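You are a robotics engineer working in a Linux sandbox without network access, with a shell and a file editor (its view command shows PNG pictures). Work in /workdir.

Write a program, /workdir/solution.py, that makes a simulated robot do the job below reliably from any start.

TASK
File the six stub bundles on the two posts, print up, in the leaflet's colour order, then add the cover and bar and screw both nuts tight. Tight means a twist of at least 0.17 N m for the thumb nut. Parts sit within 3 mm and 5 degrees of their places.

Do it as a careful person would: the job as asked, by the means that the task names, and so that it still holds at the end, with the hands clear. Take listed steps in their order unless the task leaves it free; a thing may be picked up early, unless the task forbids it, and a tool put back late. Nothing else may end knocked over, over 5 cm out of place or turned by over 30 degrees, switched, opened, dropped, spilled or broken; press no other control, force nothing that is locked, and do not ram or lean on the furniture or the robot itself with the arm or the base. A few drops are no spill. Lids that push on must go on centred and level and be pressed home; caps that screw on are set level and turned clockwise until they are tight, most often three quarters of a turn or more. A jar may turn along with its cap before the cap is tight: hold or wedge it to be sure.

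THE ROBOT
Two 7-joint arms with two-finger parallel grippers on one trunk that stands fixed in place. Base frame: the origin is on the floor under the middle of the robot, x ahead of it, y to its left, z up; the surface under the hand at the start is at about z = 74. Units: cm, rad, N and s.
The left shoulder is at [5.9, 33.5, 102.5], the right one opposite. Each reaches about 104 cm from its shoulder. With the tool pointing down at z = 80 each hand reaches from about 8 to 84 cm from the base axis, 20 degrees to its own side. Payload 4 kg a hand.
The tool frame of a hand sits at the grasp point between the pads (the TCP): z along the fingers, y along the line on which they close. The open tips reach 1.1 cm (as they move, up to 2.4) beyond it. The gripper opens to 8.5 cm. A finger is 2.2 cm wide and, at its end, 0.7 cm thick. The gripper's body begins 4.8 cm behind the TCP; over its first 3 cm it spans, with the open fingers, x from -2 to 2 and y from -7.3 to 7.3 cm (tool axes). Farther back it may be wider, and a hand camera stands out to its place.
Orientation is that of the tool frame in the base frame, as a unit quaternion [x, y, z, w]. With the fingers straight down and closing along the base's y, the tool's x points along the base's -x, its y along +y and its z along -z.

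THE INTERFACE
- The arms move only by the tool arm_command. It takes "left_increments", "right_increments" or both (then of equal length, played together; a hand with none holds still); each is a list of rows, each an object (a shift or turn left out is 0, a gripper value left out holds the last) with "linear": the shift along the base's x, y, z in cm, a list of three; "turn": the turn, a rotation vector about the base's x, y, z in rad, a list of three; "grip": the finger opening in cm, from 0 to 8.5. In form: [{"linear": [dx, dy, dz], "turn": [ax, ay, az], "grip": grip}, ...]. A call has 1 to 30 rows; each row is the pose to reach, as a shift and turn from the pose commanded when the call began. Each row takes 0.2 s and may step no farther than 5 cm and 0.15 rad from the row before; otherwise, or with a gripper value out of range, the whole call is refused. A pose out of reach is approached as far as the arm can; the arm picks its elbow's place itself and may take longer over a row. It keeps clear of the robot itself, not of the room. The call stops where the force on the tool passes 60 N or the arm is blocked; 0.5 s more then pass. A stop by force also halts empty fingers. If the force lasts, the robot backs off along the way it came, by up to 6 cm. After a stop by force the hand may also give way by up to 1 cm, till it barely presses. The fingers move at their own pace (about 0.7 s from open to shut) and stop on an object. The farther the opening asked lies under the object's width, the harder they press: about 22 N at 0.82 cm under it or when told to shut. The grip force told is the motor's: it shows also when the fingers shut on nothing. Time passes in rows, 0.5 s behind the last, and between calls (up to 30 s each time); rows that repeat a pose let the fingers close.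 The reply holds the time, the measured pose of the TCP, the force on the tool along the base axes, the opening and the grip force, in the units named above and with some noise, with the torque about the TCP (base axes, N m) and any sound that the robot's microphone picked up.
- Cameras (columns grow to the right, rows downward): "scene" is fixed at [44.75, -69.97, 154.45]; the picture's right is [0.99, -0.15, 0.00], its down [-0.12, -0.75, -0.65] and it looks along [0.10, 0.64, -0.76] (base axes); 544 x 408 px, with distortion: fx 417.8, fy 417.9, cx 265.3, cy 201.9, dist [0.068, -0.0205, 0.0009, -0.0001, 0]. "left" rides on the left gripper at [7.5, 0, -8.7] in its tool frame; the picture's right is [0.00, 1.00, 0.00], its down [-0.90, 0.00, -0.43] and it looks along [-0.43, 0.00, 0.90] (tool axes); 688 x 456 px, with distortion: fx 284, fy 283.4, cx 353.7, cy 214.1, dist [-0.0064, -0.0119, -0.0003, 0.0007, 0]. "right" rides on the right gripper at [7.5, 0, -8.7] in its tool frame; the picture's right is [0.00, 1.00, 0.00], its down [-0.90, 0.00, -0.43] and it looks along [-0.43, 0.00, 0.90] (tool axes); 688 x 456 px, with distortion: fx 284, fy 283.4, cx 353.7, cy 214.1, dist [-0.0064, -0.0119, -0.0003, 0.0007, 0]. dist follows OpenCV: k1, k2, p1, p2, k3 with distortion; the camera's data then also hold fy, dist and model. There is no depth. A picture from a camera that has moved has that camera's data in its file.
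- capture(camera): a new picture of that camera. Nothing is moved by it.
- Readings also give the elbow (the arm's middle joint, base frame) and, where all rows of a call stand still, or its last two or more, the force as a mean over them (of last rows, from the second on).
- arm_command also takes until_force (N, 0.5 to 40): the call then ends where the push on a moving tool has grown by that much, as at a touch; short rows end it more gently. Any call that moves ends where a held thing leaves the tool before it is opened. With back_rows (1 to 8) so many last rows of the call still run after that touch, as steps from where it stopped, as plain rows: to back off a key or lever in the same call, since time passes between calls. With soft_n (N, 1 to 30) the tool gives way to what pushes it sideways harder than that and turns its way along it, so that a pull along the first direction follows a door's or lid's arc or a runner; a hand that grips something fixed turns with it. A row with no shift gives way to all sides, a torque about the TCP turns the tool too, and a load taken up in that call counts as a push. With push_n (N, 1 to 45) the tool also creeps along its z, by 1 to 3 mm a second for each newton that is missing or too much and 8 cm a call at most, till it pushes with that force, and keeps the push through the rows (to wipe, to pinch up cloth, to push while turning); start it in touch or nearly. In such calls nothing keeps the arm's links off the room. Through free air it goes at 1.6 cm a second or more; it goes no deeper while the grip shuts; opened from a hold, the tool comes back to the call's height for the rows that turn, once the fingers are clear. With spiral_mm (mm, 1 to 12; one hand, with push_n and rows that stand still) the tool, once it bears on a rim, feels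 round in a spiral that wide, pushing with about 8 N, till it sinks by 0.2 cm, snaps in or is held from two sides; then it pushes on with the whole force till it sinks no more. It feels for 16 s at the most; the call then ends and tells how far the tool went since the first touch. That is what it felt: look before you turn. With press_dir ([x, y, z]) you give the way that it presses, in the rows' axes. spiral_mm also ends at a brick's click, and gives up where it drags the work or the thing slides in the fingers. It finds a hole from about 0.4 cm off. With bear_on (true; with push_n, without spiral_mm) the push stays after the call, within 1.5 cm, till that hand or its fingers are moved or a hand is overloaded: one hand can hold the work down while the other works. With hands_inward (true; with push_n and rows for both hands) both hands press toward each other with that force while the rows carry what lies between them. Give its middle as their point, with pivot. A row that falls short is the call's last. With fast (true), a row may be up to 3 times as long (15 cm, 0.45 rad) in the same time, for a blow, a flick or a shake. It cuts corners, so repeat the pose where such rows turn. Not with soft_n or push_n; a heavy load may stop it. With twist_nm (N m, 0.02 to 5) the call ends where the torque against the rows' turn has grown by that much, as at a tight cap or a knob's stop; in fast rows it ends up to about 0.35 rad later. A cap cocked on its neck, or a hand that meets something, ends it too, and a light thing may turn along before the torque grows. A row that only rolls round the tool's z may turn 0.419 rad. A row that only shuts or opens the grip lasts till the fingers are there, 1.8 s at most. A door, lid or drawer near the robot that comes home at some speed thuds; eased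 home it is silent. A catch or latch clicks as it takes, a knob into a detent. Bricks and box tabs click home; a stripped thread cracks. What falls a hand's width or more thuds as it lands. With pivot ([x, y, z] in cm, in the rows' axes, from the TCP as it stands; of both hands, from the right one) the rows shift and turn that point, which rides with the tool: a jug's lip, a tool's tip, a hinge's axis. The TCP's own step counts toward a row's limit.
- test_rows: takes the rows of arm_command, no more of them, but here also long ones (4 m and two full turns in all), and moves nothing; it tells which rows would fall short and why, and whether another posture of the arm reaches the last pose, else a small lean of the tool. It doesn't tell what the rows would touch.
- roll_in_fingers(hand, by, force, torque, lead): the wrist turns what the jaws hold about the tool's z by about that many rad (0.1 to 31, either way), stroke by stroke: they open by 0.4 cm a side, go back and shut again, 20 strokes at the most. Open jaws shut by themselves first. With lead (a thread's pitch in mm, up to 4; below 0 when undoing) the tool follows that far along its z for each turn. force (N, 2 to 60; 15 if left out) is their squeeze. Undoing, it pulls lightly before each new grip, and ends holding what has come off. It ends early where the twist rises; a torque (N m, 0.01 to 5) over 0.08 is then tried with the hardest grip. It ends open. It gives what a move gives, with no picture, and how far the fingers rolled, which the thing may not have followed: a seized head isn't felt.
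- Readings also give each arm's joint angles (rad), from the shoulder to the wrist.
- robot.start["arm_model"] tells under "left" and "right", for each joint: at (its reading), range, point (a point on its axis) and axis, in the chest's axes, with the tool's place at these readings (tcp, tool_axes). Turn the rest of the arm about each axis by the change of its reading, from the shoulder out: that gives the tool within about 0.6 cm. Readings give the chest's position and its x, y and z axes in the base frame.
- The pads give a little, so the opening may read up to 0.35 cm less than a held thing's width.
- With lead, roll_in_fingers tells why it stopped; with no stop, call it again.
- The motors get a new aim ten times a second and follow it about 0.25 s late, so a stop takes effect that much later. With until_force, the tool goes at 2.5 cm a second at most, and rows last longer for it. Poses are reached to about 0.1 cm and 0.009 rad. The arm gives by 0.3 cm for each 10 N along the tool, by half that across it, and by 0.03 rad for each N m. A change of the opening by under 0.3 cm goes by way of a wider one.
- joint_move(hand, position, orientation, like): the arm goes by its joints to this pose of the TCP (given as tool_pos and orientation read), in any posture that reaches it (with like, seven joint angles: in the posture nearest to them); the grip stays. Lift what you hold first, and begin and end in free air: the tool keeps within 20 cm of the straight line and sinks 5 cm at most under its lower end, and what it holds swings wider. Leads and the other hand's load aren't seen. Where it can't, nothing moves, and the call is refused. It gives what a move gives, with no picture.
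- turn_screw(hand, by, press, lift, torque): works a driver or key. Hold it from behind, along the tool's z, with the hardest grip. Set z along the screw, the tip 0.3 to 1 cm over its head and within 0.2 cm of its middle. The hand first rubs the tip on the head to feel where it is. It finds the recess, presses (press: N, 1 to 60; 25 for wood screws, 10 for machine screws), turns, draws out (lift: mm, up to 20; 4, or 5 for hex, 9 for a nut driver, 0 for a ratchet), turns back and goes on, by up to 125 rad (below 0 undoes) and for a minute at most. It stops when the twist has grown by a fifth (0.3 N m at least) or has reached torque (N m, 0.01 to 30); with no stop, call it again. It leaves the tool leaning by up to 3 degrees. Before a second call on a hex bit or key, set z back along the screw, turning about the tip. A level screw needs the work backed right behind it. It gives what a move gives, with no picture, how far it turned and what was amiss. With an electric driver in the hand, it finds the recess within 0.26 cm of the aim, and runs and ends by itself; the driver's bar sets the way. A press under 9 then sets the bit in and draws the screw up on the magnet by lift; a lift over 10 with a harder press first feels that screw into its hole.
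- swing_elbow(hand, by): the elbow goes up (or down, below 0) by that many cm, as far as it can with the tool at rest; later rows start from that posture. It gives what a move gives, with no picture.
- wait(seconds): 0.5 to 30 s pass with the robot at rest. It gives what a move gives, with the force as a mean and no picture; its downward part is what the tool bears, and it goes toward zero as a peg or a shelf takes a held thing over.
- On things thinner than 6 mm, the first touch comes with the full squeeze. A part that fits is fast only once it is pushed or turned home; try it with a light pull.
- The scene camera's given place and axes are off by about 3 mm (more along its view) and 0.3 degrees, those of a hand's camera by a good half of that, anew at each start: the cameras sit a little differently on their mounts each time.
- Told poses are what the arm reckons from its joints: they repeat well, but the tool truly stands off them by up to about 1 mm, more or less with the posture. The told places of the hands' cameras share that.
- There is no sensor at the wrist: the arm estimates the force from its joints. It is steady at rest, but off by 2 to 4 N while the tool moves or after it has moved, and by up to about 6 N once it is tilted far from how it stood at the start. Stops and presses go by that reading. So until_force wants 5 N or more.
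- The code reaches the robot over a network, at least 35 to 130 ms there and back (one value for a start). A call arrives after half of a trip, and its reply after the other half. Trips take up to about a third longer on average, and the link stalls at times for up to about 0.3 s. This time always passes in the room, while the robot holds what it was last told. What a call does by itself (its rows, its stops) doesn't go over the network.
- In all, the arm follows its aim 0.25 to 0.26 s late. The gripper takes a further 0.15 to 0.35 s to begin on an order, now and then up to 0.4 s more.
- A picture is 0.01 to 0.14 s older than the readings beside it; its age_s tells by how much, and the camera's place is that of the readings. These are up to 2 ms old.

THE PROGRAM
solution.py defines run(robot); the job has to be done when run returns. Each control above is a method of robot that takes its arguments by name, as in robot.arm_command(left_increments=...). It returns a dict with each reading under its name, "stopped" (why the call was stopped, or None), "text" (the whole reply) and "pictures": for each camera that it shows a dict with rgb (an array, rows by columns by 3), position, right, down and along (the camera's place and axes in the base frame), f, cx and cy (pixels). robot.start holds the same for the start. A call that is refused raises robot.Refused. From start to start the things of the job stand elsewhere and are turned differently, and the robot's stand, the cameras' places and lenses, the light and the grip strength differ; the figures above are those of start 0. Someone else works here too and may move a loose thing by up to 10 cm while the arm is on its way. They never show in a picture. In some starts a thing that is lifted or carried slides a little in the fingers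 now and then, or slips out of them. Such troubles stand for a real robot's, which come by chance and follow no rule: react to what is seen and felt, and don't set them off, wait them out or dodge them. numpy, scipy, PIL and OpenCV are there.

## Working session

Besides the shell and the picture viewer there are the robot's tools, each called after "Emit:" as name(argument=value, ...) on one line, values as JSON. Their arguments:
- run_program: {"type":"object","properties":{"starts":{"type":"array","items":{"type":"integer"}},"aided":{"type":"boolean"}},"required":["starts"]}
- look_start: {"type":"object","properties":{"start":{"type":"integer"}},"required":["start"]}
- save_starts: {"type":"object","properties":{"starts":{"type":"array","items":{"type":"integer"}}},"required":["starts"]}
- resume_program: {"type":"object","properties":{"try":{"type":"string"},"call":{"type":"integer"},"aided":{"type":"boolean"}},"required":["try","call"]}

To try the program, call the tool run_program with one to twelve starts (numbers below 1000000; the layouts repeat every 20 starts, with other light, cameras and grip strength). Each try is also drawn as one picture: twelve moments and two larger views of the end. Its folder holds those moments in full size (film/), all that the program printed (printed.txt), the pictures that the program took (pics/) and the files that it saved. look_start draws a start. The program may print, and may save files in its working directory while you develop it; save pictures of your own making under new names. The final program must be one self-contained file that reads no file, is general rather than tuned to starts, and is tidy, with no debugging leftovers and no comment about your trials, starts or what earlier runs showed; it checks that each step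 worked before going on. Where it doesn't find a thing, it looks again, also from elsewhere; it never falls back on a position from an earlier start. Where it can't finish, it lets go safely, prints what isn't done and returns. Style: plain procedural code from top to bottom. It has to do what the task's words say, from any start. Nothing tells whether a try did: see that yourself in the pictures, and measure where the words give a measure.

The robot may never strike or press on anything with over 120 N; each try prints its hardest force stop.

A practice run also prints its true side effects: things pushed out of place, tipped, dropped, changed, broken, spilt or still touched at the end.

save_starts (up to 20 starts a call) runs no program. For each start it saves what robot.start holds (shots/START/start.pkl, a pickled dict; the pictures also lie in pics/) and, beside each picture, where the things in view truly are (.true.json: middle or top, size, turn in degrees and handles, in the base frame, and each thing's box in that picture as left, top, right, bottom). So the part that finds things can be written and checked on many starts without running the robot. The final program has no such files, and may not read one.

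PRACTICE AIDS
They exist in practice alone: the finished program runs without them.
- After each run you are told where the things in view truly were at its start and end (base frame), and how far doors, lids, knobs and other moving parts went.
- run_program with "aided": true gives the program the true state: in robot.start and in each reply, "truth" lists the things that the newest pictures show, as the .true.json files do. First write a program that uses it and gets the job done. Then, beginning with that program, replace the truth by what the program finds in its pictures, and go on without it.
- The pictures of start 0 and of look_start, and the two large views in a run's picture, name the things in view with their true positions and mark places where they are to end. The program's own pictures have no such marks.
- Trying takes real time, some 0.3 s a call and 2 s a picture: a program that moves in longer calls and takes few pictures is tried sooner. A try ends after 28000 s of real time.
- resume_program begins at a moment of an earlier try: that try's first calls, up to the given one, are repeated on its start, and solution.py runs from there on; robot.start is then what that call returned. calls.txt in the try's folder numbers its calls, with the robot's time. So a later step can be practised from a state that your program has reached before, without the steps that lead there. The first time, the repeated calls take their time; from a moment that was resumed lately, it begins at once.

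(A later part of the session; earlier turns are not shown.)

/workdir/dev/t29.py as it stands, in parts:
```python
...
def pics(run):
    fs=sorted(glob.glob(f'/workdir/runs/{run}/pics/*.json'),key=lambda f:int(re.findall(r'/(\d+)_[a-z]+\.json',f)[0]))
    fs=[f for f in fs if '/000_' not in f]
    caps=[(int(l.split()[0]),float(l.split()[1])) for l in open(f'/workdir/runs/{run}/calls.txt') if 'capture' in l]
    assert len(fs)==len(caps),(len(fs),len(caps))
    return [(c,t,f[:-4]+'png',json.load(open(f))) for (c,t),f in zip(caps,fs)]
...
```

View /tmp/m1.png

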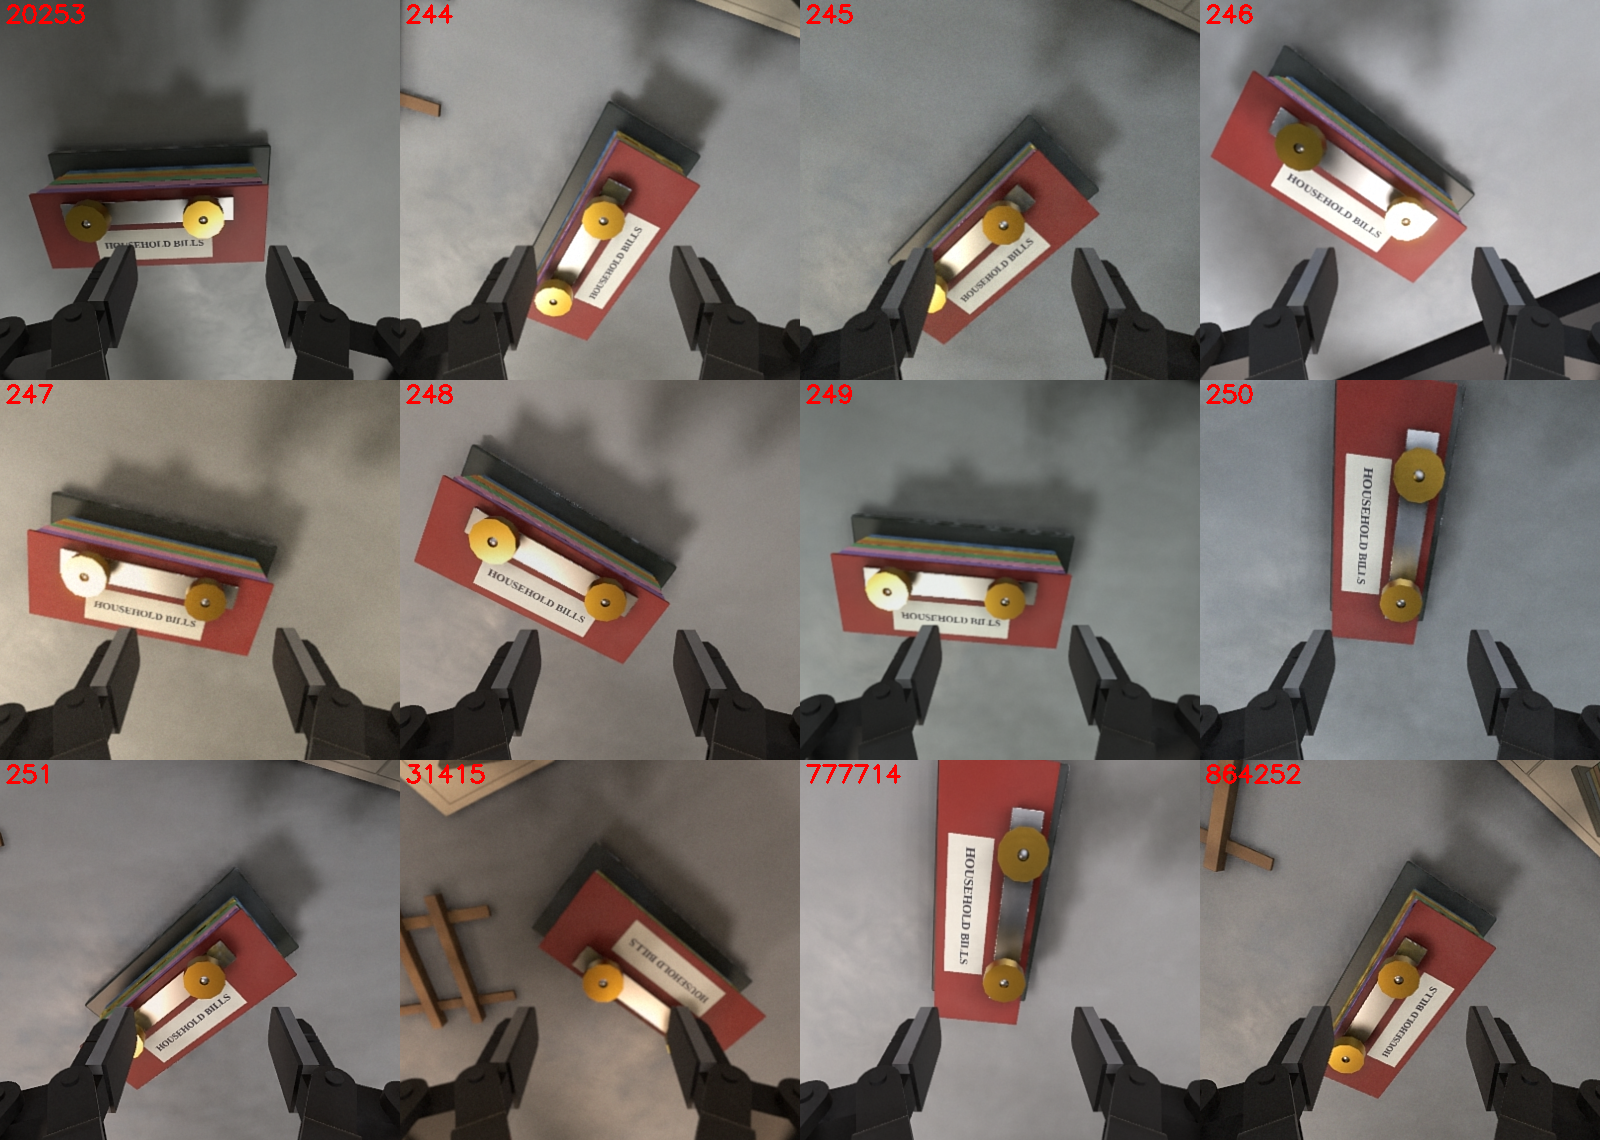

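View /workdir/runs/034_start251/film.png

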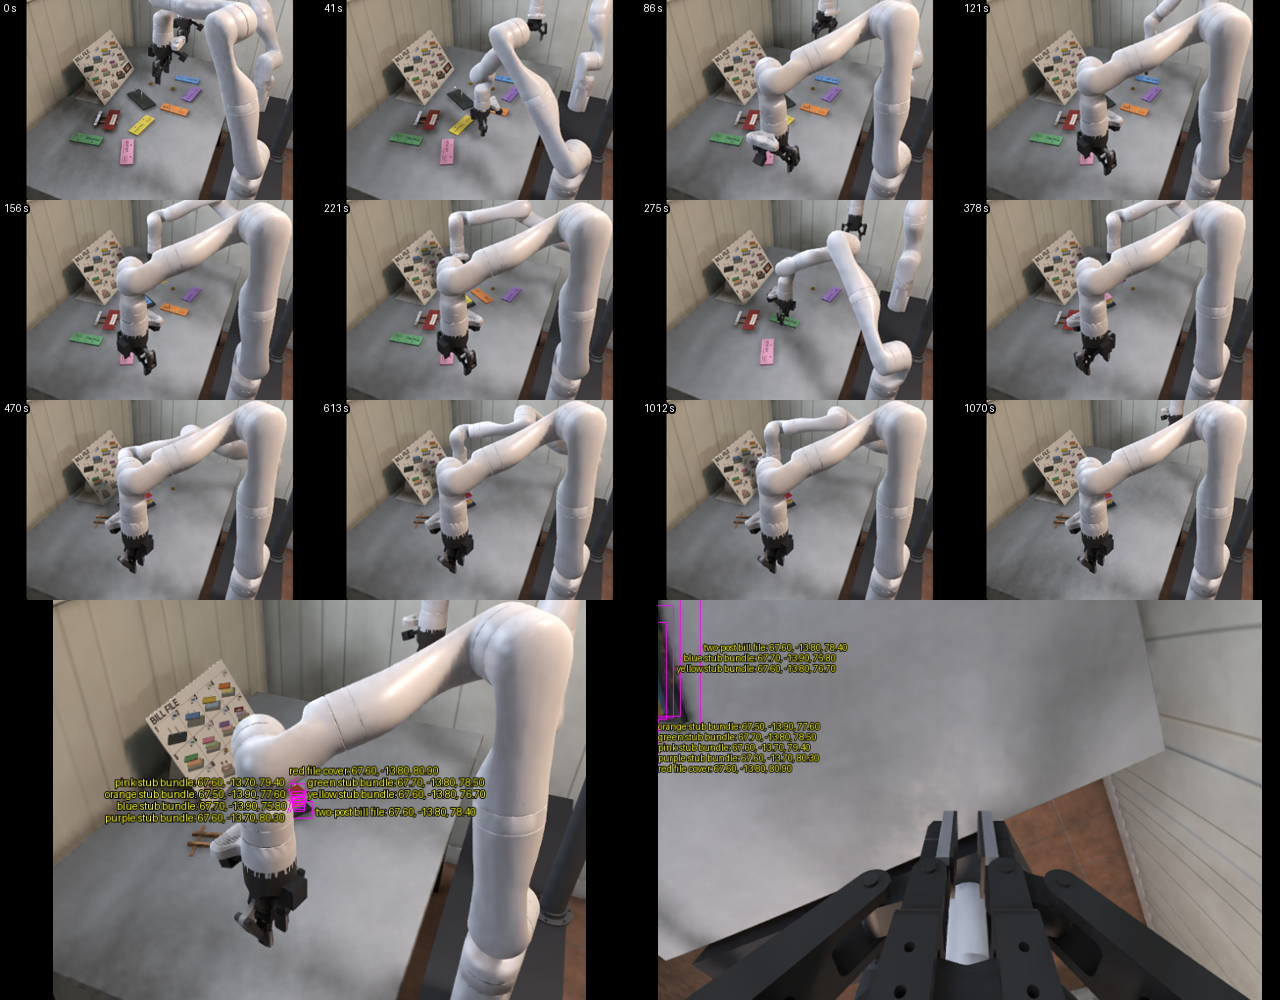

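```bash
cd /workdir; cmp solution.py dev/final_034.py && echo same; wc -l solution.py; grep -n -i -E "open\(|imwrite|pickle|truth|debug|trial|start [0-9]" solution.py | head -20
```

```text
same
1874 solution.py
```

Emit:
run_program(starts=[256,257,258,259,260,261,262,263,555556,141417,271838,662602])

```text
start 256: the program ran to its end; ended at 931 s after 318 calls; force stops 0; side effects: none; picture: runs/035_start256/film.png
truly, at the start (base frame, cm): two-post bill file middle [48.3, -14.7, 78.4], turned 55.0 degrees; blue stub bundle middle [51.1, -43.3, 74.4], turned 85.0 degrees; yellow stub bundle middle [61.3, 13.0, 74.4], turned -101.0 degrees; orange stub bundle middle [75.6, -33.5, 74.4], turned -67.0 degrees; green stub bundle middle [60.2, 37.4, 74.4], turned 179.0 degrees; pink stub bundle middle [42.3, 7.0, 74.4], turned -151.0 degrees; purple stub bundle middle [66.3, -8.5, 74.4], turned -117.0 degrees; red file cover middle [71.0, 19.9, 75.3], turned -93.0 degrees; clamp bar middle [78.1, 19.5, 75.4], turned -93.0 degrees; thumb nut middle [62.8, -24.2, 74.7], turned -136.0 degrees; thumb nut middle [58.2, -35.6, 74.7], turned -118.0 degrees
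truly, at the end (base frame, cm): two-post bill file middle [48.2, -14.7, 78.4], turned 55.0 degrees; blue stub bundle middle [48.3, -14.7, 75.8], turned 55.0 degrees; yellow stub bundle middle [48.3, -14.7, 76.7], turned 55.0 degrees; orange stub bundle middle [48.2, -14.7, 77.6], turned 55.0 degrees; green stub bundle middle [48.3, -14.7, 78.5], turned 55.0 degrees; pink stub bundle middle [48.3, -14.7, 79.4], turned 55.0 degrees; purple stub bundle middle [48.2, -14.7, 80.3], turned 55.0 degrees; red file cover middle [48.2, -14.7, 80.9], turned 55.0 degrees; clamp bar middle [47.0, -13.8, 81.3], turned -125.0 degrees; thumb nut middle [48.9, -10.9, 82.2], turned 48.0 degrees; thumb nut middle [44.9, -16.6, 82.2], turned 154.0 degrees
blue: a finger came down on something
Filed blue, yellow, orange, green, pink, purple, the cover and the bar; both nuts are tight.

start 257: the program ran to its end; ended at 993 s after 378 calls; force stops 0; side effects: none; picture: runs/035_start257/film.png
truly, at the start (base frame, cm): two-post bill file middle [62.6, 6.4, 78.4], turned -175.0 degrees; blue stub bundle middle [75.3, -17.0, 74.4], turned -91.0 degrees; yellow stub bundle middle [62.1, 21.6, 74.4], turned -87.0 degrees; orange stub bundle middle [46.9, 4.3, 74.4], turned 102.0 degrees; green stub bundle middle [48.8, 43.9, 74.4], turned 115.0 degrees; pink stub bundle middle [47.0, 22.6, 74.4], turned -96.0 degrees; purple stub bundle middle [53.2, -8.9, 74.4], turned 6.0 degrees; red file cover middle [73.1, 29.9, 75.3], turned -64.0 degrees; clamp bar middle [79.4, 33.0, 75.4], turned -64.0 degrees; thumb nut middle [77.7, -32.1, 74.7], turned -98.0 degrees; thumb nut middle [69.9, 18.3, 74.7], turned -72.0 degrees; cover rest middle [75.6, 31.1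, 74.6], turned -64.0 degrees
truly, at the end (base frame, cm): two-post bill file middle [62.7, 6.4, 78.4], turned -175.0 degrees; blue stub bundle middle [62.7, 6.4, 75.8], turned -175.0 degrees; yellow stub bundle middle [62.7, 6.3, 76.7], turned -175.0 degrees; orange stub bundle middle [62.7, 6.4, 77.6], turned -175.0 degrees; green stub bundle middle [62.6, 6.3, 78.5], turned -175.0 degrees; pink stub bundle middle [62.7, 6.3, 79.4], turned -175.0 degrees; purple stub bundle middle [62.7, 6.4, 80.3], turned -175.0 degrees; red file cover middle [62.7, 6.3, 80.9], turned -175.0 degrees; clamp bar middle [62.9, 4.8, 81.3], turned 5.0 degrees; thumb nut middle [66.3, 5.0, 82.2], turned 166.0 degrees; thumb nut middle [59.3, 4.5, 82.2], turned 98.0 degrees
yellow: it left the fingers
yellow: it left the fingers
orange: it left the fingers
orange: it left the fingers
orange: it left the fingers
Filed blue, yellow, orange, green, pink, purple, the cover and the bar; both nuts are tight.

start 258: the program ran to its end; ended at 1086 s after 435 calls; force stops 0; side effects: none; picture: runs/035_start258/film.png
truly, at the start (base frame, cm): two-post bill file middle [62.3, -25.6, 78.4], turned -91.0 degrees; blue stub bundle middle [37.7, -50.1, 74.4], turned -77.0 degrees; yellow stub bundle middle [64.0, -3.6, 74.4], turned -97.0 degrees; orange stub bundle middle [71.9, -45.4, 74.4], turned -92.0 degrees; green stub bundle middle [59.3, 15.9, 74.4], turned -58.0 degrees; pink stub bundle middle [52.6, -3.1, 74.4], turned 94.0 degrees; purple stub bundle middle [42.9, -25.7, 74.4], turned -169.0 degrees; red file cover middle [77.1, -2.0, 75.3], turned -104.0 degrees; clamp bar middle [84.0, -3.7, 75.4], turned -104.0 degrees; thumb nut middle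 [73.9, -17.6, 74.7], turned 113.0 degrees; thumb nut middle [76.6, -25.4, 74.7], turned -73.0 degrees
truly, at the end (base frame, cm): two-post bill file middle [62.4, -25.5, 78.4], turned -91.0 degrees; blue stub bundle middle [62.4, -25.5, 75.8], turned -90.0 degrees; yellow stub bundle middle [62.4, -25.6, 76.7], turned -91.0 degrees; orange stub bundle middle [62.4, -25.5, 77.6], turned -90.0 degrees; green stub bundle middle [62.4, -25.6, 78.5], turned -91.0 degrees; pink stub bundle middle [62.4, -25.5, 79.4], turned -91.0 degrees; purple stub bundle middle [62.4, -25.5, 80.3], turned -91.0 degrees; red file cover middle [62.4, -25.6, 80.9], turned -91.0 degrees; clamp bar middle [64.0, -25.5, 81.3], turned -91.0 degrees; thumb nut middle [64.0, -22.1, 82.2], turned -2.0 degrees; thumb nut middle [63.9, -29.1, 82.2], turned 118.0 degrees
pink: a finger came down on something
pink: it left the fingers
purple: it left the fingers
purple: it left the fingers
first nut: it slid in the fingers
Filed blue, yellow, orange, green, pink, purple, the cover and the bar; both nuts are tight.

start 259: the program ran to its end; ended at 941 s after 334 calls; force stops 0; side effects: none; picture: runs/035_start259/film.png
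truly, at the start (base frame, cm): two-post bill file middle [61.4, -8.2, 78.4], turned -93.0 degrees; blue stub bundle middle [62.5, -43.4, 74.4], turned 82.0 degrees; yellow stub bundle middle [82.0, 25.3, 74.4], turned 55.0 degrees; orange stub bundle middle [61.4, -29.1, 74.4], turned -4.0 degrees; green stub bundle middle [49.9, 34.6, 74.4], turned 88.0 degrees; pink stub bundle middle [78.5, -12.4, 74.4], turned -90.0 degrees; purple stub bundle middle [44.3, -2.0, 74.4], turned 71.0 degrees; red file cover middle [59.0, 20.0, 75.3], turned -92.0 degrees; clamp bar middle [66.1, 19.8, 75.4], turned -92.0 degrees; thumb nut middle [63.3, 6.3, 74.7], turned 26.0 degrees; thumb nut middle [40.2, -34.7, 74.7], turned 123.0 degrees; cover rest middle [61.8, 19.9, 74.6], turned -92.0 degrees
truly, at the end (base frame, cm): two-post bill file middle [61.5, -8.2, 78.4], turned -93.0 degrees; blue stub bundle middle [61.5, -8.1, 75.8], turned -93.0 degrees; yellow stub bundle middle [61.5, -8.1, 76.7], turned -93.0 degrees; orange stub bundle middle [61.5, -8.2, 77.6], turned -93.0 degrees; green stub bundle middle [61.5, -8.2, 78.5], turned -93.0 degrees; pink stub bundle middle [61.5, -8.2, 79.4], turned -93.0 degrees; purple stub bundle middle [61.5, -8.1, 80.3], turned -93.0 degrees; red file cover middle [61.5, -8.2, 80.9], turned -93.0 degrees; clamp bar middle [63.0, -8.3, 81.3], turned -93.0 degrees; thumb nut middle [63.2, -4.8, 82.2], turned -81.0 degrees
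Filed blue, yellow, orange, green, pink, purple, the cover and the bar; both nuts are tight.

start 260: the program ran to its end; ended at 1101 s after 441 calls; force stops 0; side effects: none; picture: runs/035_start260/film.png
truly, at the start (base frame, cm): two-post bill file middle [45.7, 3.1, 78.4], turned -161.0 degrees; blue stub bundle middle [71.0, -33.0, 74.4], turned 55.0 degrees; yellow stub bundle middle [62.5, 14.0, 74.4], turned -92.0 degrees; orange stub bundle middle [67.6, -3.7, 74.4], turned -120.0 degrees; green stub bundle middle [49.3, 31.9, 74.4], turned -165.0 degrees; pink stub bundle middle [45.5, 17.7, 74.4], turned 13.0 degrees; purple stub bundle middle [46.7, -33.9, 74.4], turned 32.0 degrees; red file cover middle [77.8, 19.4, 75.3], turned -117.0 degrees; clamp bar middle [84.1, 16.1, 75.4], turned -117.0 degrees; thumb nut middle [76.9, 5.0, 74.7], turned -15.0 degrees; thumb nut middle [55.8, -9.2, 74.7], turned 117.0 degrees; cover rest middle [80.2, 18.1, 74.6], turned -117.0 degrees
truly, at the end (base frame, cm): two-post bill file middle [45.7, 3.1, 78.4], turned -161.0 degrees; blue stub bundle middle [45.8, 3.0, 75.8], turned -161.0 degrees; yellow stub bundle middle [45.7, 3.1, 76.7], turned -161.0 degrees; orange stub bundle middle [45.7, 3.1, 77.6], turned -161.0 degrees; green stub bundle middle [45.7, 3.0, 78.5], turned -161.0 degrees; pink stub bundle middle [45.6, 3.0, 79.4], turned -161.0 degrees; purple stub bundle middle [45.7, 3.0, 80.3], turned -161.0 degrees; red file cover middle [45.8, 3.1, 80.9], turned -161.0 degrees; clamp bar middle [46.3, 1.6, 81.3], turned -162.0 degrees; thumb nut middle [42.9, 0.4, 82.2], turned 129.0 degrees; thumb nut middle [49.5, 2.7, 82.2], turned 7.0 degrees
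blue: it left the fingers
orange: it left the fingers
bar: no hand can get at it
first nut: it left the fingers
Filed blue, yellow, orange, green, pink, purple, the cover and the bar; both nuts are tight.

start 261: the program ran to its end; ended at 1142 s after 470 calls; force stops 0; side effects: none; picture: runs/035_start261/film.png
truly, at the start (base frame, cm): two-post bill file middle [72.0, -9.6, 78.4], turned 168.0 degrees; blue stub bundle middle [34.5, -34.0, 74.4], turned 37.0 degrees; yellow stub bundle middle [56.9, 11.9, 74.4], turned -86.0 degrees; orange stub bundle middle [68.5, -23.9, 74.4], turned -33.0 degrees; green stub bundle middle [59.9, 32.3, 74.4], turned -66.0 degrees; pink stub bundle middle [43.4, 12.4, 74.4], turned -75.0 degrees; purple stub bundle middle [46.0, -9.2, 74.4], turned -161.0 degrees; red file cover middle [71.6, 15.8, 75.3], turned -96.0 degrees; clamp bar middle [78.6, 15.0, 75.4], turned -96.0 degrees; thumb nut middle [57.8, -39.6, 74.7], turned 72.0 degrees; thumb nut middle [69.6, -37.8, 74.7], turned -121.0 degrees; cover rest middle [74.4, 15.5, 74.6], turned -96.0 degrees
truly, at the end (base frame, cm): two-post bill file middle [69.8, -6.9, 78.4], turned 174.0 degrees; blue stub bundle middle [69.8, -6.8, 75.8], turned 174.0 degrees; yellow stub bundle middle [69.8, -6.8, 76.7], turned 174.0 degrees; orange stub bundle middle [69.7, -6.8, 77.6], turned 174.0 degrees; green stub bundle middle [69.8, -6.8, 78.5], turned 174.0 degrees; pink stub bundle middle [69.8, -6.8, 79.4], turned 174.0 degrees; purple stub bundle middle [69.8, -6.8, 80.3], turned 174.0 degrees; red file cover middle [69.8, -6.8, 80.9], turned 174.0 degrees; clamp bar middle [69.6, -8.4, 81.3], turned 175.0 degrees; thumb nut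 middle [66.1, -8.1, 82.2], turned -118.0 degrees; thumb nut middle [73.1, -8.8, 82.2], turned -104.0 degrees
green: it left the fingers
pink: it left the fingers
pink: it left the fingers
pink: it slid in the fingers
Filed blue, yellow, orange, green, pink, purple, the cover and the bar; both nuts are tight.

start 262: the program ran to its end; ended at 1156 s after 462 calls; force stops 0; side effects: none; picture: runs/035_start262/film.png
truly, at the start (base frame, cm): two-post bill file middle [51.3, -29.3, 78.4], turned 2.0 degrees; blue stub bundle middle [65.8, -47.3, 74.4], turned 163.0 degrees; yellow stub bundle middle [55.9, 23.3, 74.4], turned 54.0 degrees; orange stub bundle middle [76.3, -32.8, 74.4], turned 70.0 degrees; green stub bundle middle [73.4, 28.7, 74.4], turned 148.0 degrees; pink stub bundle middle [42.8, 3.3, 74.4], turned 153.0 degrees; purple stub bundle middle [70.8, -10.1, 74.4], turned -81.0 degrees; red file cover middle [79.1, 11.9, 75.3], turned -90.0 degrees; clamp bar middle [86.2, 11.9, 75.4], turned -90.0 degrees; thumb nut middle [53.6, -14.5, 74.7], turned -86.0 degrees; thumb nut middle [74.4, -21.0, 74.7], turned -79.0 degrees; cover rest middle [81.9, 11.9, 74.6], turned -90.0 degrees
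truly, at the end (base frame, cm): two-post bill file middle [51.3, -29.3, 78.4], turned 2.0 degrees; blue stub bundle middle [51.4, -29.3, 75.8], turned 2.0 degrees; yellow stub bundle middle [51.4, -29.3, 76.7], turned 2.0 degrees; orange stub bundle middle [51.3, -29.2, 77.6], turned 2.0 degrees; green stub bundle middle [51.3, -29.2, 78.5], turned 2.0 degrees; pink stub bundle middle [51.4, -29.2, 79.4], turned 2.0 degrees; purple stub bundle middle [51.2, -29.3, 80.3], turned 1.0 degrees; red file cover middle [51.4, -29.3, 80.9], turned 1.0 degrees; clamp bar middle [51.2, -27.7, 81.3], turned -178.0 degrees; thumb nut middle [54.7, -27.5, 82.2], turned 54.0 degrees; thumb nut middle [47.7, -27.8, 82.2], turned 160.0 degrees
purple: it left the fingers
cover: stopped in row 14 (right hand): the held thing left the tool; the commanded pose is now the measured one
cover: it left the fingers
bar: it left the fingers
Filed blue, yellow, orange, green, pink, purple, the cover and the bar; both nuts are tight.

start 263: the program ran to its end; ended at 919 s after 316 calls; force stops 0; side effects: none; picture: runs/035_start263/film.png
truly, at the start (base frame, cm): two-post bill file middle [41.0, 14.6, 78.4], turned -171.0 degrees; blue stub bundle middle [43.4, -36.0, 74.4], turned 14.0 degrees; yellow stub bundle middle [71.8, 33.7, 74.4], turned -170.0 degrees; orange stub bundle middle [66.8, -18.9, 74.4], turned -36.0 degrees; green stub bundle middle [54.5, 34.2, 74.4], turned -79.0 degrees; pink stub bundle middle [44.9, -4.2, 74.4], turned -11.0 degrees; purple stub bundle middle [45.8, -16.4, 74.4], turned -152.0 degrees; red file cover middle [66.2, 16.4, 75.3], turned -81.0 degrees; clamp bar middle [73.2, 17.5, 75.4], turned -81.0 degrees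; thumb nut middle [58.2, 8.8, 74.7], turned -89.0 degrees; thumb nut middle [63.0, -40.7, 74.7], turned 135.0 degrees; cover rest middle [69.0, 16.9, 74.6], turned -81.0 degrees
truly, at the end (base frame, cm): two-post bill file middle [41.0, 14.5, 78.4], turned -171.0 degrees; blue stub bundle middle [41.1, 14.6, 75.8], turned -171.0 degrees; yellow stub bundle middle [40.9, 14.6, 76.7], turned -171.0 degrees; orange stub bundle middle [41.1, 14.5, 77.6], turned -171.0 degrees; green stub bundle middle [40.9, 14.4, 78.5], turned -171.0 degrees; pink stub bundle middle [41.1, 14.5, 79.4], turned -171.0 degrees; purple stub bundle middle [40.9, 14.4, 80.3], turned -171.0 degrees; red file cover middle [41.0, 14.5, 80.9], turned -171.0 degrees; clamp bar middle [41.3, 12.9, 81.3], turned 9.0 degrees; thumb nut middle [44.7, 13.5, 82.2], turned 156.0 degrees; thumb nut middle [37.8, 12.4, 82.2], turned 34.0 degrees
Filed blue, yellow, orange, green, pink, purple, the cover and the bar; both nuts are tight.

start 555556: the program ran to its end; ended at 901 s after 299 calls; force stops 0; side effects: none; picture: runs/035_start555556/film.png
truly, at the start (base frame, cm): two-post bill file middle [48.3, -14.7, 78.4], turned 55.0 degrees; blue stub bundle middle [51.1, -43.3, 74.4], turned 85.0 degrees; yellow stub bundle middle [61.3, 13.0, 74.4], turned -101.0 degrees; orange stub bundle middle [75.6, -33.5, 74.4], turned -67.0 degrees; green stub bundle middle [60.2, 37.4, 74.4], turned 179.0 degrees; pink stub bundle middle [42.3, 7.0, 74.4], turned -151.0 degrees; purple stub bundle middle [66.3, -8.5, 74.4], turned -117.0 degrees; red file cover middle [71.0, 19.9, 75.3], turned -93.0 degrees; clamp bar middle [78.1, 19.5, 75.4], turned -93.0 degrees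; thumb nut middle [62.8, -24.2, 74.7], turned -136.0 degrees; thumb nut middle [58.2, -35.6, 74.7], turned -118.0 degrees
truly, at the end (base frame, cm): two-post bill file middle [48.3, -14.7, 78.4], turned 55.0 degrees; blue stub bundle middle [48.3, -14.7, 75.8], turned 55.0 degrees; yellow stub bundle middle [48.2, -14.7, 76.7], turned 56.0 degrees; orange stub bundle middle [48.2, -14.7, 77.6], turned 55.0 degrees; green stub bundle middle [48.4, -14.7, 78.5], turned 56.0 degrees; pink stub bundle middle [48.3, -14.8, 79.4], turned 55.0 degrees; purple stub bundle middle [48.2, -14.8, 80.3], turned 56.0 degrees; red file cover middle [48.3, -14.8, 80.9], turned 55.0 degrees; clamp bar middle [47.0, -13.7, 81.3], turned -125.0 degrees; thumb nut middle [48.9, -10.9, 82.2], turned 81.0 degrees; thumb nut middle [44.9, -16.7, 82.2], turned 159.0 degrees
Filed blue, yellow, orange, green, pink, purple, the cover and the bar; both nuts are tight.

start 141417: the program ran to its end; ended at 895 s after 307 calls; force stops 0; side effects: none; picture: runs/035_start141417/film.png
truly, at the start (base frame, cm): two-post bill file middle [62.6, 6.4, 78.4], turned -175.0 degrees; blue stub bundle middle [75.3, -17.0, 74.4], turned -91.0 degrees; yellow stub bundle middle [62.1, 21.6, 74.4], turned -87.0 degrees; orange stub bundle middle [46.9, 4.3, 74.4], turned 102.0 degrees; green stub bundle middle [48.8, 43.9, 74.4], turned 115.0 degrees; pink stub bundle middle [47.0, 22.6, 74.4], turned -96.0 degrees; purple stub bundle middle [53.2, -8.9, 74.4], turned 6.0 degrees; red file cover middle [73.1, 29.9, 75.3], turned -64.0 degrees; clamp bar middle [79.4, 33.0, 75.4], turned -64.0 degrees; thumb nut middle [77.7, -32.1, 74.7], turned -98.0 degrees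; thumb nut middle [69.9, 18.3, 74.7], turned -72.0 degrees; cover rest middle [75.6, 31.1, 74.6], turned -64.0 degrees
truly, at the end (base frame, cm): two-post bill file middle [62.7, 6.4, 78.4], turned -175.0 degrees; blue stub bundle middle [62.8, 6.3, 75.8], turned -175.0 degrees; yellow stub bundle middle [62.7, 6.3, 76.7], turned -175.0 degrees; orange stub bundle middle [62.7, 6.4, 77.6], turned -175.0 degrees; green stub bundle middle [62.7, 6.3, 78.5], turned -175.0 degrees; pink stub bundle middle [62.7, 6.3, 79.4], turned -175.0 degrees; purple stub bundle middle [62.7, 6.3, 80.3], turned -175.0 degrees; red file cover middle [62.8, 6.3, 80.9], turned -175.0 degrees; clamp bar middle [62.9, 4.7, 81.3], turned 5.0 degrees; thumb nut middle [66.3, 5.1, 82.2], turned 180.0 degrees; thumb nut middle [59.3, 4.5, 82.2], turned 93.0 degrees
blue: it left the fingers
orange: it left the fingers
Filed blue, yellow, orange, green, pink, purple, the cover and the bar; both nuts are tight.

start 271838: the program ran to its end; ended at 1057 s after 388 calls; force stops 0; side effects: none; picture: runs/035_start271838/film.png
truly, at the start (base frame, cm): two-post bill file middle [62.3, -25.6, 78.4], turned -91.0 degrees; blue stub bundle middle [37.7, -50.1, 74.4], turned -77.0 degrees; yellow stub bundle middle [64.0, -3.6, 74.4], turned -97.0 degrees; orange stub bundle middle [71.9, -45.4, 74.4], turned -92.0 degrees; green stub bundle middle [59.3, 15.9, 74.4], turned -58.0 degrees; pink stub bundle middle [52.6, -3.1, 74.4], turned 94.0 degrees; purple stub bundle middle [42.9, -25.7, 74.4], turned -169.0 degrees; red file cover middle [77.1, -2.0, 75.3], turned -104.0 degrees; clamp bar middle [84.0, -3.7, 75.4], turned -104.0 degrees; thumb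 nut middle [73.9, -17.6, 74.7], turned 113.0 degrees; thumb nut middle [76.6, -25.4, 74.7], turned -73.0 degrees; filing leaflet middle [93.9, -39.4, 87.3], turned -84.0 degrees
truly, at the end (base frame, cm): two-post bill file middle [62.4, -25.5, 78.4], turned -91.0 degrees; blue stub bundle middle [62.4, -25.5, 75.8], turned -91.0 degrees; yellow stub bundle middle [62.4, -25.5, 76.7], turned -91.0 degrees; orange stub bundle middle [62.4, -25.5, 77.6], turned -91.0 degrees; green stub bundle middle [62.4, -25.6, 78.5], turned -91.0 degrees; pink stub bundle middle [62.4, -25.5, 79.4], turned -91.0 degrees; purple stub bundle middle [62.4, -25.5, 80.3], turned -91.0 degrees; red file cover middle [62.4, -25.6, 80.9], turned -91.0 degrees; clamp bar middle [64.0, -25.6, 81.3], turned -92.0 degrees; thumb nut middle [63.9, -29.1, 82.2], turned -91.0 degrees; thumb nut middle [64.0, -22.1, 82.2], turned -128.0 degrees
first nut: the fingers did not close on it
Filed blue, yellow, orange, green, pink, purple, the cover and the bar; both nuts are tight.

start 662602: the program ran to its end; ended at 1005 s after 365 calls; force stops 0; side effects: none; picture: runs/035_start662602/film.png
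truly, at the start (base frame, cm): two-post bill file middle [51.3, -29.3, 78.4], turned 2.0 degrees; blue stub bundle middle [65.8, -47.3, 74.4], turned 163.0 degrees; yellow stub bundle middle [55.9, 23.3, 74.4], turned 54.0 degrees; orange stub bundle middle [76.3, -32.8, 74.4], turned 70.0 degrees; green stub bundle middle [73.4, 28.7, 74.4], turned 148.0 degrees; pink stub bundle middle [42.8, 3.3, 74.4], turned 153.0 degrees; purple stub bundle middle [70.8, -10.1, 74.4], turned -81.0 degrees; red file cover middle [79.1, 11.9, 75.3], turned -90.0 degrees; clamp bar middle [86.2, 11.9, 75.4], turned -90.0 degrees; thumb nut middle [53.6, -14.5, 74.7], turned -86.0 degrees; thumb nut middle [74.4, -21.0, 74.7], turned -79.0 degrees; cover rest middle [81.9, 11.9, 74.6], turned -90.0 degrees
truly, at the end (base frame, cm): two-post bill file middle [51.3, -29.3, 78.4], turned 2.0 degrees; blue stub bundle middle [51.3, -29.3, 75.8], turned 2.0 degrees; yellow stub bundle middle [51.3, -29.3, 76.7], turned 2.0 degrees; orange stub bundle middle [51.3, -29.2, 77.6], turned 2.0 degrees; green stub bundle middle [51.2, -29.2, 78.5], turned 2.0 degrees; pink stub bundle middle [51.3, -29.2, 79.4], turned 2.0 degrees; purple stub bundle middle [51.3, -29.2, 80.3], turned 2.0 degrees; red file cover middle [51.3, -29.2, 80.9], turned 2.0 degrees; clamp bar middle [51.3, -27.7, 81.3], turned -178.0 degrees; thumb nut middle [54.7, -27.6, 82.2], turned 51.0 degrees; thumb nut middle [47.7, -27.8, 82.2], turned 158.0 degrees
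Filed blue, yellow, orange, green, pink, purple, the cover and the bar; both nuts are tight.
```

```bash
cd /workdir; cat dev/t29.py; cat dev/t30.py; ls runs/035_start259/pics | tail -12; ls runs/035_start261; grep -n "^def " solution.py | wc -l; grep -n "^def " solution.py
```

```text
import glob,json,re,sys,numpy as np
def pics(run):
    fs=sorted(glob.glob(f'/workdir/runs/{run}/pics/*.json'),key=lambda f:int(re.findall(r'/(\d+)_[a-z]+\.json',f)[0]))
    fs=[f for f in fs if '/000_' not in f]
    caps=[(int(l.split()[0]),float(l.split()[1])) for l in open(f'/workdir/runs/{run}/calls.txt') if 'capture' in l]
    assert len(fs)==len(caps),(len(fs),len(caps))
    return [(c,t,f[:-4]+'png',json.load(open(f))) for (c,t),f in zip(caps,fs)]
if __name__=='__main__':
  for run in sorted(glob.glob('/workdir/runs/%s_start*'%sys.argv[1])):
    run=run.split('/')[-1]; P=pics(run); out=[]
    for i,(c,t,f,j) in enumerate(P):
        if 92.0<j['position'][2]<93.7 and i>30 and P[i-1][3]['position'][2]>94.5 and P[i-1][3]['position'][2]<96.3: out.append('%d:%d(%.2f)'%(c,c-P[i-1][0],j['position'][2]))
    print(run,' '.join(out))
import sys,cv2,numpy as np
from t29 import pics
run,a,b=sys.argv[1],int(sys.argv[2]),int(sys.argv[3]); k=float(sys.argv[4]) if sys.argv[4:] else 0.33
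ims=[]
for c,t,f,j in pics(run):
    if a<=c<=b:
        im=cv2.resize(cv2.imread(f),None,fx=k,fy=k,interpolation=cv2.INTER_AREA); cv2.putText(im,'%d %s'%(c,f.split('_')[-1][0]),(5,18),0,0.6,(0,0,255),2); ims.append(im)
cols=int(1600/(688*k))
while len(ims)%cols: ims.append(ims[0]*0)
cv2.imwrite('/tmp/m.png',np.vstack([np.hstack(ims[i:i+cols]) for i in range(0,len(ims),cols)]))
print(len(ims))
318_right.json
318_right.png
321_right.json
321_right.png
324_right.json
324_right.png
339_right.json
339_right.png
354_right.json
354_right.png
366_right.json
366_right.png
calls.txt
film
film.png
pics
printed.txt
solution.py
161
56:def turn(vector):
60:def turn_of(matrix):
64:def frame(position=(0, 0, 0), rotation=None):
72:def flat(x=0.0, y=0.0, z=0.0, yaw=0.0):
76:def raised(pose, height):
80:def inverse(pose):
84:def apply(pose, points):
90:def nudged(pose, changes):
98:def length(vectors):
102:def unit(vectors):
106:def wrap(angle):
110:def yaw_of(pose):
114:def tilt_of(pose):
118:def apart(first, second):
123:def halfway(first, second):
128:def span(half, step):
134:def lattice(*axes):
138:def box(pose, size):
143:def box_distance(solid, points):
148:def box_hides(solid, eye, points):
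157:def kind_of(name):
161:def face_of(kind, step):
166:def tool(job, hand):
171:def tip_reach(opening):
178:def camera_pose(view):
182:def project(view, points):
195:def sample(image, pixels):
201:def gripper_mask(view, opening):
217:def edge_directions(image):
224:def make_view(job, hand, picture):
244:def told_camera_pose(picture):
249:def look(job, hand):
253:def behind_things(view, points):
260:def visible(view, points):
264:def likeness(view, name):
282:def circle(middle, radius, count):
289:def rim(kind, grown=0.0):
300:def outline(kind):
305:def in_picture(view, model, pose):
311:def edge_match(view, model, poses):
319:def best_match(view, model, poses):
323:def find_edges(view, model, pose, reach):
341:def edge_errors(view, model, pose, edges):
345:def trust(view, model, pose):
351:def refine(views, model, start, doubt, expected=None):
375:def mean_over(view, image, pose, points):
382:def marks(view, kind, pose):
394:def ink_share(view, pose):
401:def colour_match(view, name, pose, beyond=0.0):
407:def fit_part(view, name, guess, heights=(0.0,), room=1.0):
426:def level_below(view, height, cell):
433:def likely_places(view, name, height, count):
465:def corners_of(kind):
473:def other_face(kind, pose):
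477:def height_over(supports, points):
486:def search(kind, misfit, eye, ground, yaws, supports):
510:def patches(view, name):
519:def overhang(view, corners, border):
526:def coloured_fits(views, name, table, supports):
556:def hole_pairs(view, height):
571:def bar_fits(views, name, table, supports):
605:def stack_height(stack):
609:def plates_of(stack):
613:def file_outline(job, view, pose):
626:def fit_file(job, view, guess, room):
643:def post_support(job, view, pose):
651:def read_leaflet(view, table):
683:def tool_pose(position, yaw, lean=(0, 0, 0)):
687:def lean_and_yaw(pose):
693:def wrist_way(job, hand, pose):
698:def bearing(job, hand, point):
703:def stretch(job, hand, point):
707:def wrist_posture(job, hand, pose):
716:def roll_of(job, hand):
720:def reachable(job, hand, pose):
728:def within_reach(job, hand, pose, pivot=(0, 0, 2.0)):
739:def solids_of(job, name):
754:def obstacles(job, *left_out):
758:def hand_balls(opening, load=None):
774:def finger_tips(opening):
779:def lowest_of(balls, pose):
783:def clearance(solids, balls, poses):
790:def send(job, hand, rows, **options):
795:def load_of(job, hand):
799:def holding(job):
804:def path(job, hand, corners, step=4.5):
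822:def follow(job, hand, poses, grip=None, touch=None):
845:def move(job, hand, goal, step=4.5, grip=None, touch=None):
849:def above_everything(job, hand, pose):
855:def travel(job, hand, goal, grip=None):
875:def centre_on(job, hand, goal):
884:def set_grip(job, hand, opening):
888:def rise(job, hand):
895:def wound_up(job, hand):
901:def park(job, hand):
917:def take_over(job, hand):
925:def feel_down(job, hand, depth):
933:def opening_for(kind):
937:def on_table(job, name, pose):
941:def on_edge(name, pose):
945:def grasp_of(kind, yaw=0.0, pitch=0.0, roll=0.0, shift=0.0, bite=0.0):
961:def held_squarely(kind, held):
969:def grasp_yaws(kind):
973:def grasp_room(job, name, pose):
982:def closing_room(job, name, pose):
988:def seats(job, name):
1000:def over_posts(job, hand, name, held, seat, gap):
1007:def choose_seat(job, hand, name, held, start):
1022:def grasp_slants(kind, lying):
1036:def choose_grasp(job, name, part):
1063:def free_places(job, name):
1077:def as_set_down(held):
1084:def choose_place(job, load, shunned):
1106:def drag_shifts(job, name):
1125:def tips_on(job, hand, point, yaw):
1135:def choose_drag(job, name):
1158:def choose_shove(job, name):
1182:def look_past(job, hand, *names):
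1189:def find_leaflet(job):
1202:def levels(job, name):
1208:def lies_level(job, name, pose):
1214:def ruled_out(job, name, pose):
1223:def file_sightings(job, view):
1236:def part_sightings(job, view, name):
1244:def best_sighting(job, views, name):
1258:def askew_sighting(job, views, name):
1274:def survey(job, names):
1295:def note(job, name, pose):
1304:def feel_table(job, hand):
1321:def calibrate(job, hand):
1342:def adjust_camera(job, correction, views):
1372:def look_at(job, name, spot):
1386:def sighting_from_around(job, views, name):
1398:def find_again(job, name):
1417:def sight_file(job, view):
1425:def examine_file(job):
1438:def fit_load(view, load):
1457:def check_hold(view, load, leeway):
1465:def work_free(job, name):
1487:def approach(job, name):
1518:def lies_overturned(job, hand, name, grasp, view):
1533:def close_on(job, hand, name, part):
1543:def pick_up(job, name):
1572:def turn_over(job, load):
1593:def let_go(job):
1601:def put_down(job, load):
1619:def look_beside_load(job, load, seat, number):
1637:def height_on_file(job, load):
1643:def find_posts(job, load, seat):
1665:def slide_down(job, load, aim):
1682:def lies_at(job, view, name, seat):
1693:def count_if_filed(job, view, name):
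1704:def screw_down(job, post):
1737:def recover(job):
1750:def prepare(job):
1773:def carry(job, name):
1792:def add_part(job, name):
1819:def screw_tight(job, post):
1834:def stand_back(job):
1847:def new_job(robot):
1859:def run(robot):
```

View /workdir/runs/035_start261/film.png

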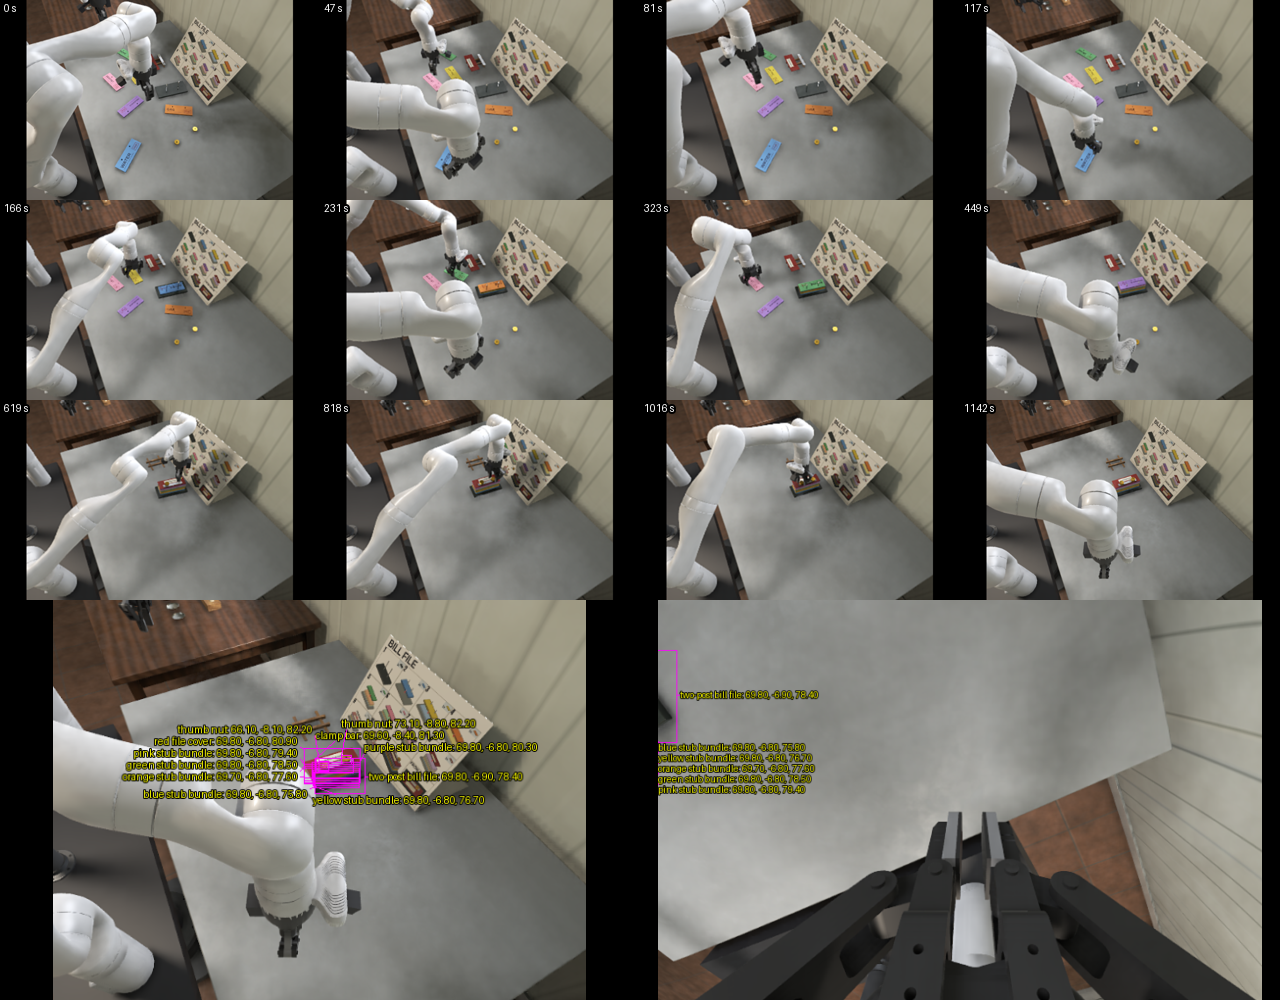

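```bash
cd /workdir/dev; ls ../runs/035_start261/film; cat > t31.py <<'E'
import glob,cv2,numpy as np
fs=sorted(glob.glob('/workdir/runs/035_start261/film/*.png'))
ims=[]
for f in fs:
    im=cv2.imread(f)
    if 'scene' not in f and im.shape[:2]!=(408,544): continue
    h,w=im.shape[:2]
    c=im[int(h*.33):int(h*.55),int(w*.42):int(w*.66)]
    c=cv2.resize(c,(390,270),interpolation=cv2.INTER_CUBIC)
    cv2.line(c,(195,0),(195,270),(255,255,0),1);cv2.line(c,(0,150),(390,150),(255,255,0),1)
    cv2.putText(c,f.split('/')[-1],(5,18),0,0.6,(0,0,255),2); ims.append(c)
while len(ims)%4: ims.append(ims[0]*0)
cv2.imwrite('/tmp/f261.png',np.vstack([np.hstack(ims[i:i+4]) for i in range(0,len(ims),4)]))
from t29 import pics
ims=[]
for run in sorted(glob.glob('/workdir/runs/035_start*')):
    P=pics(run.split('/')[-1])
    c,t,f,j=P[-1]
    im=cv2.imread(f)[100:400,150:550]; cv2.putText(im,run.split('start')[-1]+' c%d'%c,(5,18),0,0.6,(0,0,255),2); ims.append(im)
cv2.imwrite('/tmp/last035.png',np.vstack([np.hstack(ims[i:i+4]) for i in range(0,len(ims),4)]))
E
python t31.py
```

```text
00_0s.png
01_47s.png
02_81s.png
03_117s.png
04_166s.png
05_231s.png
06_323s.png
07_449s.png
08_619s.png
09_818s.png
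10_1016s.png
11_1142s.pngTraceback (most recent call last):
  File "/workdir/dev/t31.py", line 13, in <module>
    cv2.imwrite('/tmp/f261.png',np.vstack([np.hstack(ims[i:i+4]) for i in range(0,len(ims),4)]))
                                ~~~~~~~~~^^^^^^^^^^^^^^^^^^^^^^^^^^^^^^^^^^^^^^^^^^^^^^^^^^^^^^
    return _nx.concatenate(arrs, 0, dtype=dtype, casting=casting)
           ~~~~~~~~~~~~~~~^^^^^^^^^^^^^^^^^^^^^^^^^^^^^^^^^^^^^^^
ValueError: need at least one array to concatenate
```

View /tmp/f261.png

```text
The path /tmp/f261.png does not exist. Please provide a valid path.
```

View /tmp/last035.png

```text
The path /tmp/last035.png does not exist. Please provide a valid path.
```

```bash
cd /workdir/dev; sed -i "/'scene' not in f/d" t31.py; python t31.py && ls -la /tmp/f261.png /tmp/last035.png
```

```text
-rw-r--r-- 1 agent agent 1464169 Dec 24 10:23 /tmp/f261.png
-rw-r--r-- 1 agent agent 1907351 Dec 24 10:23 /tmp/last035.png
```

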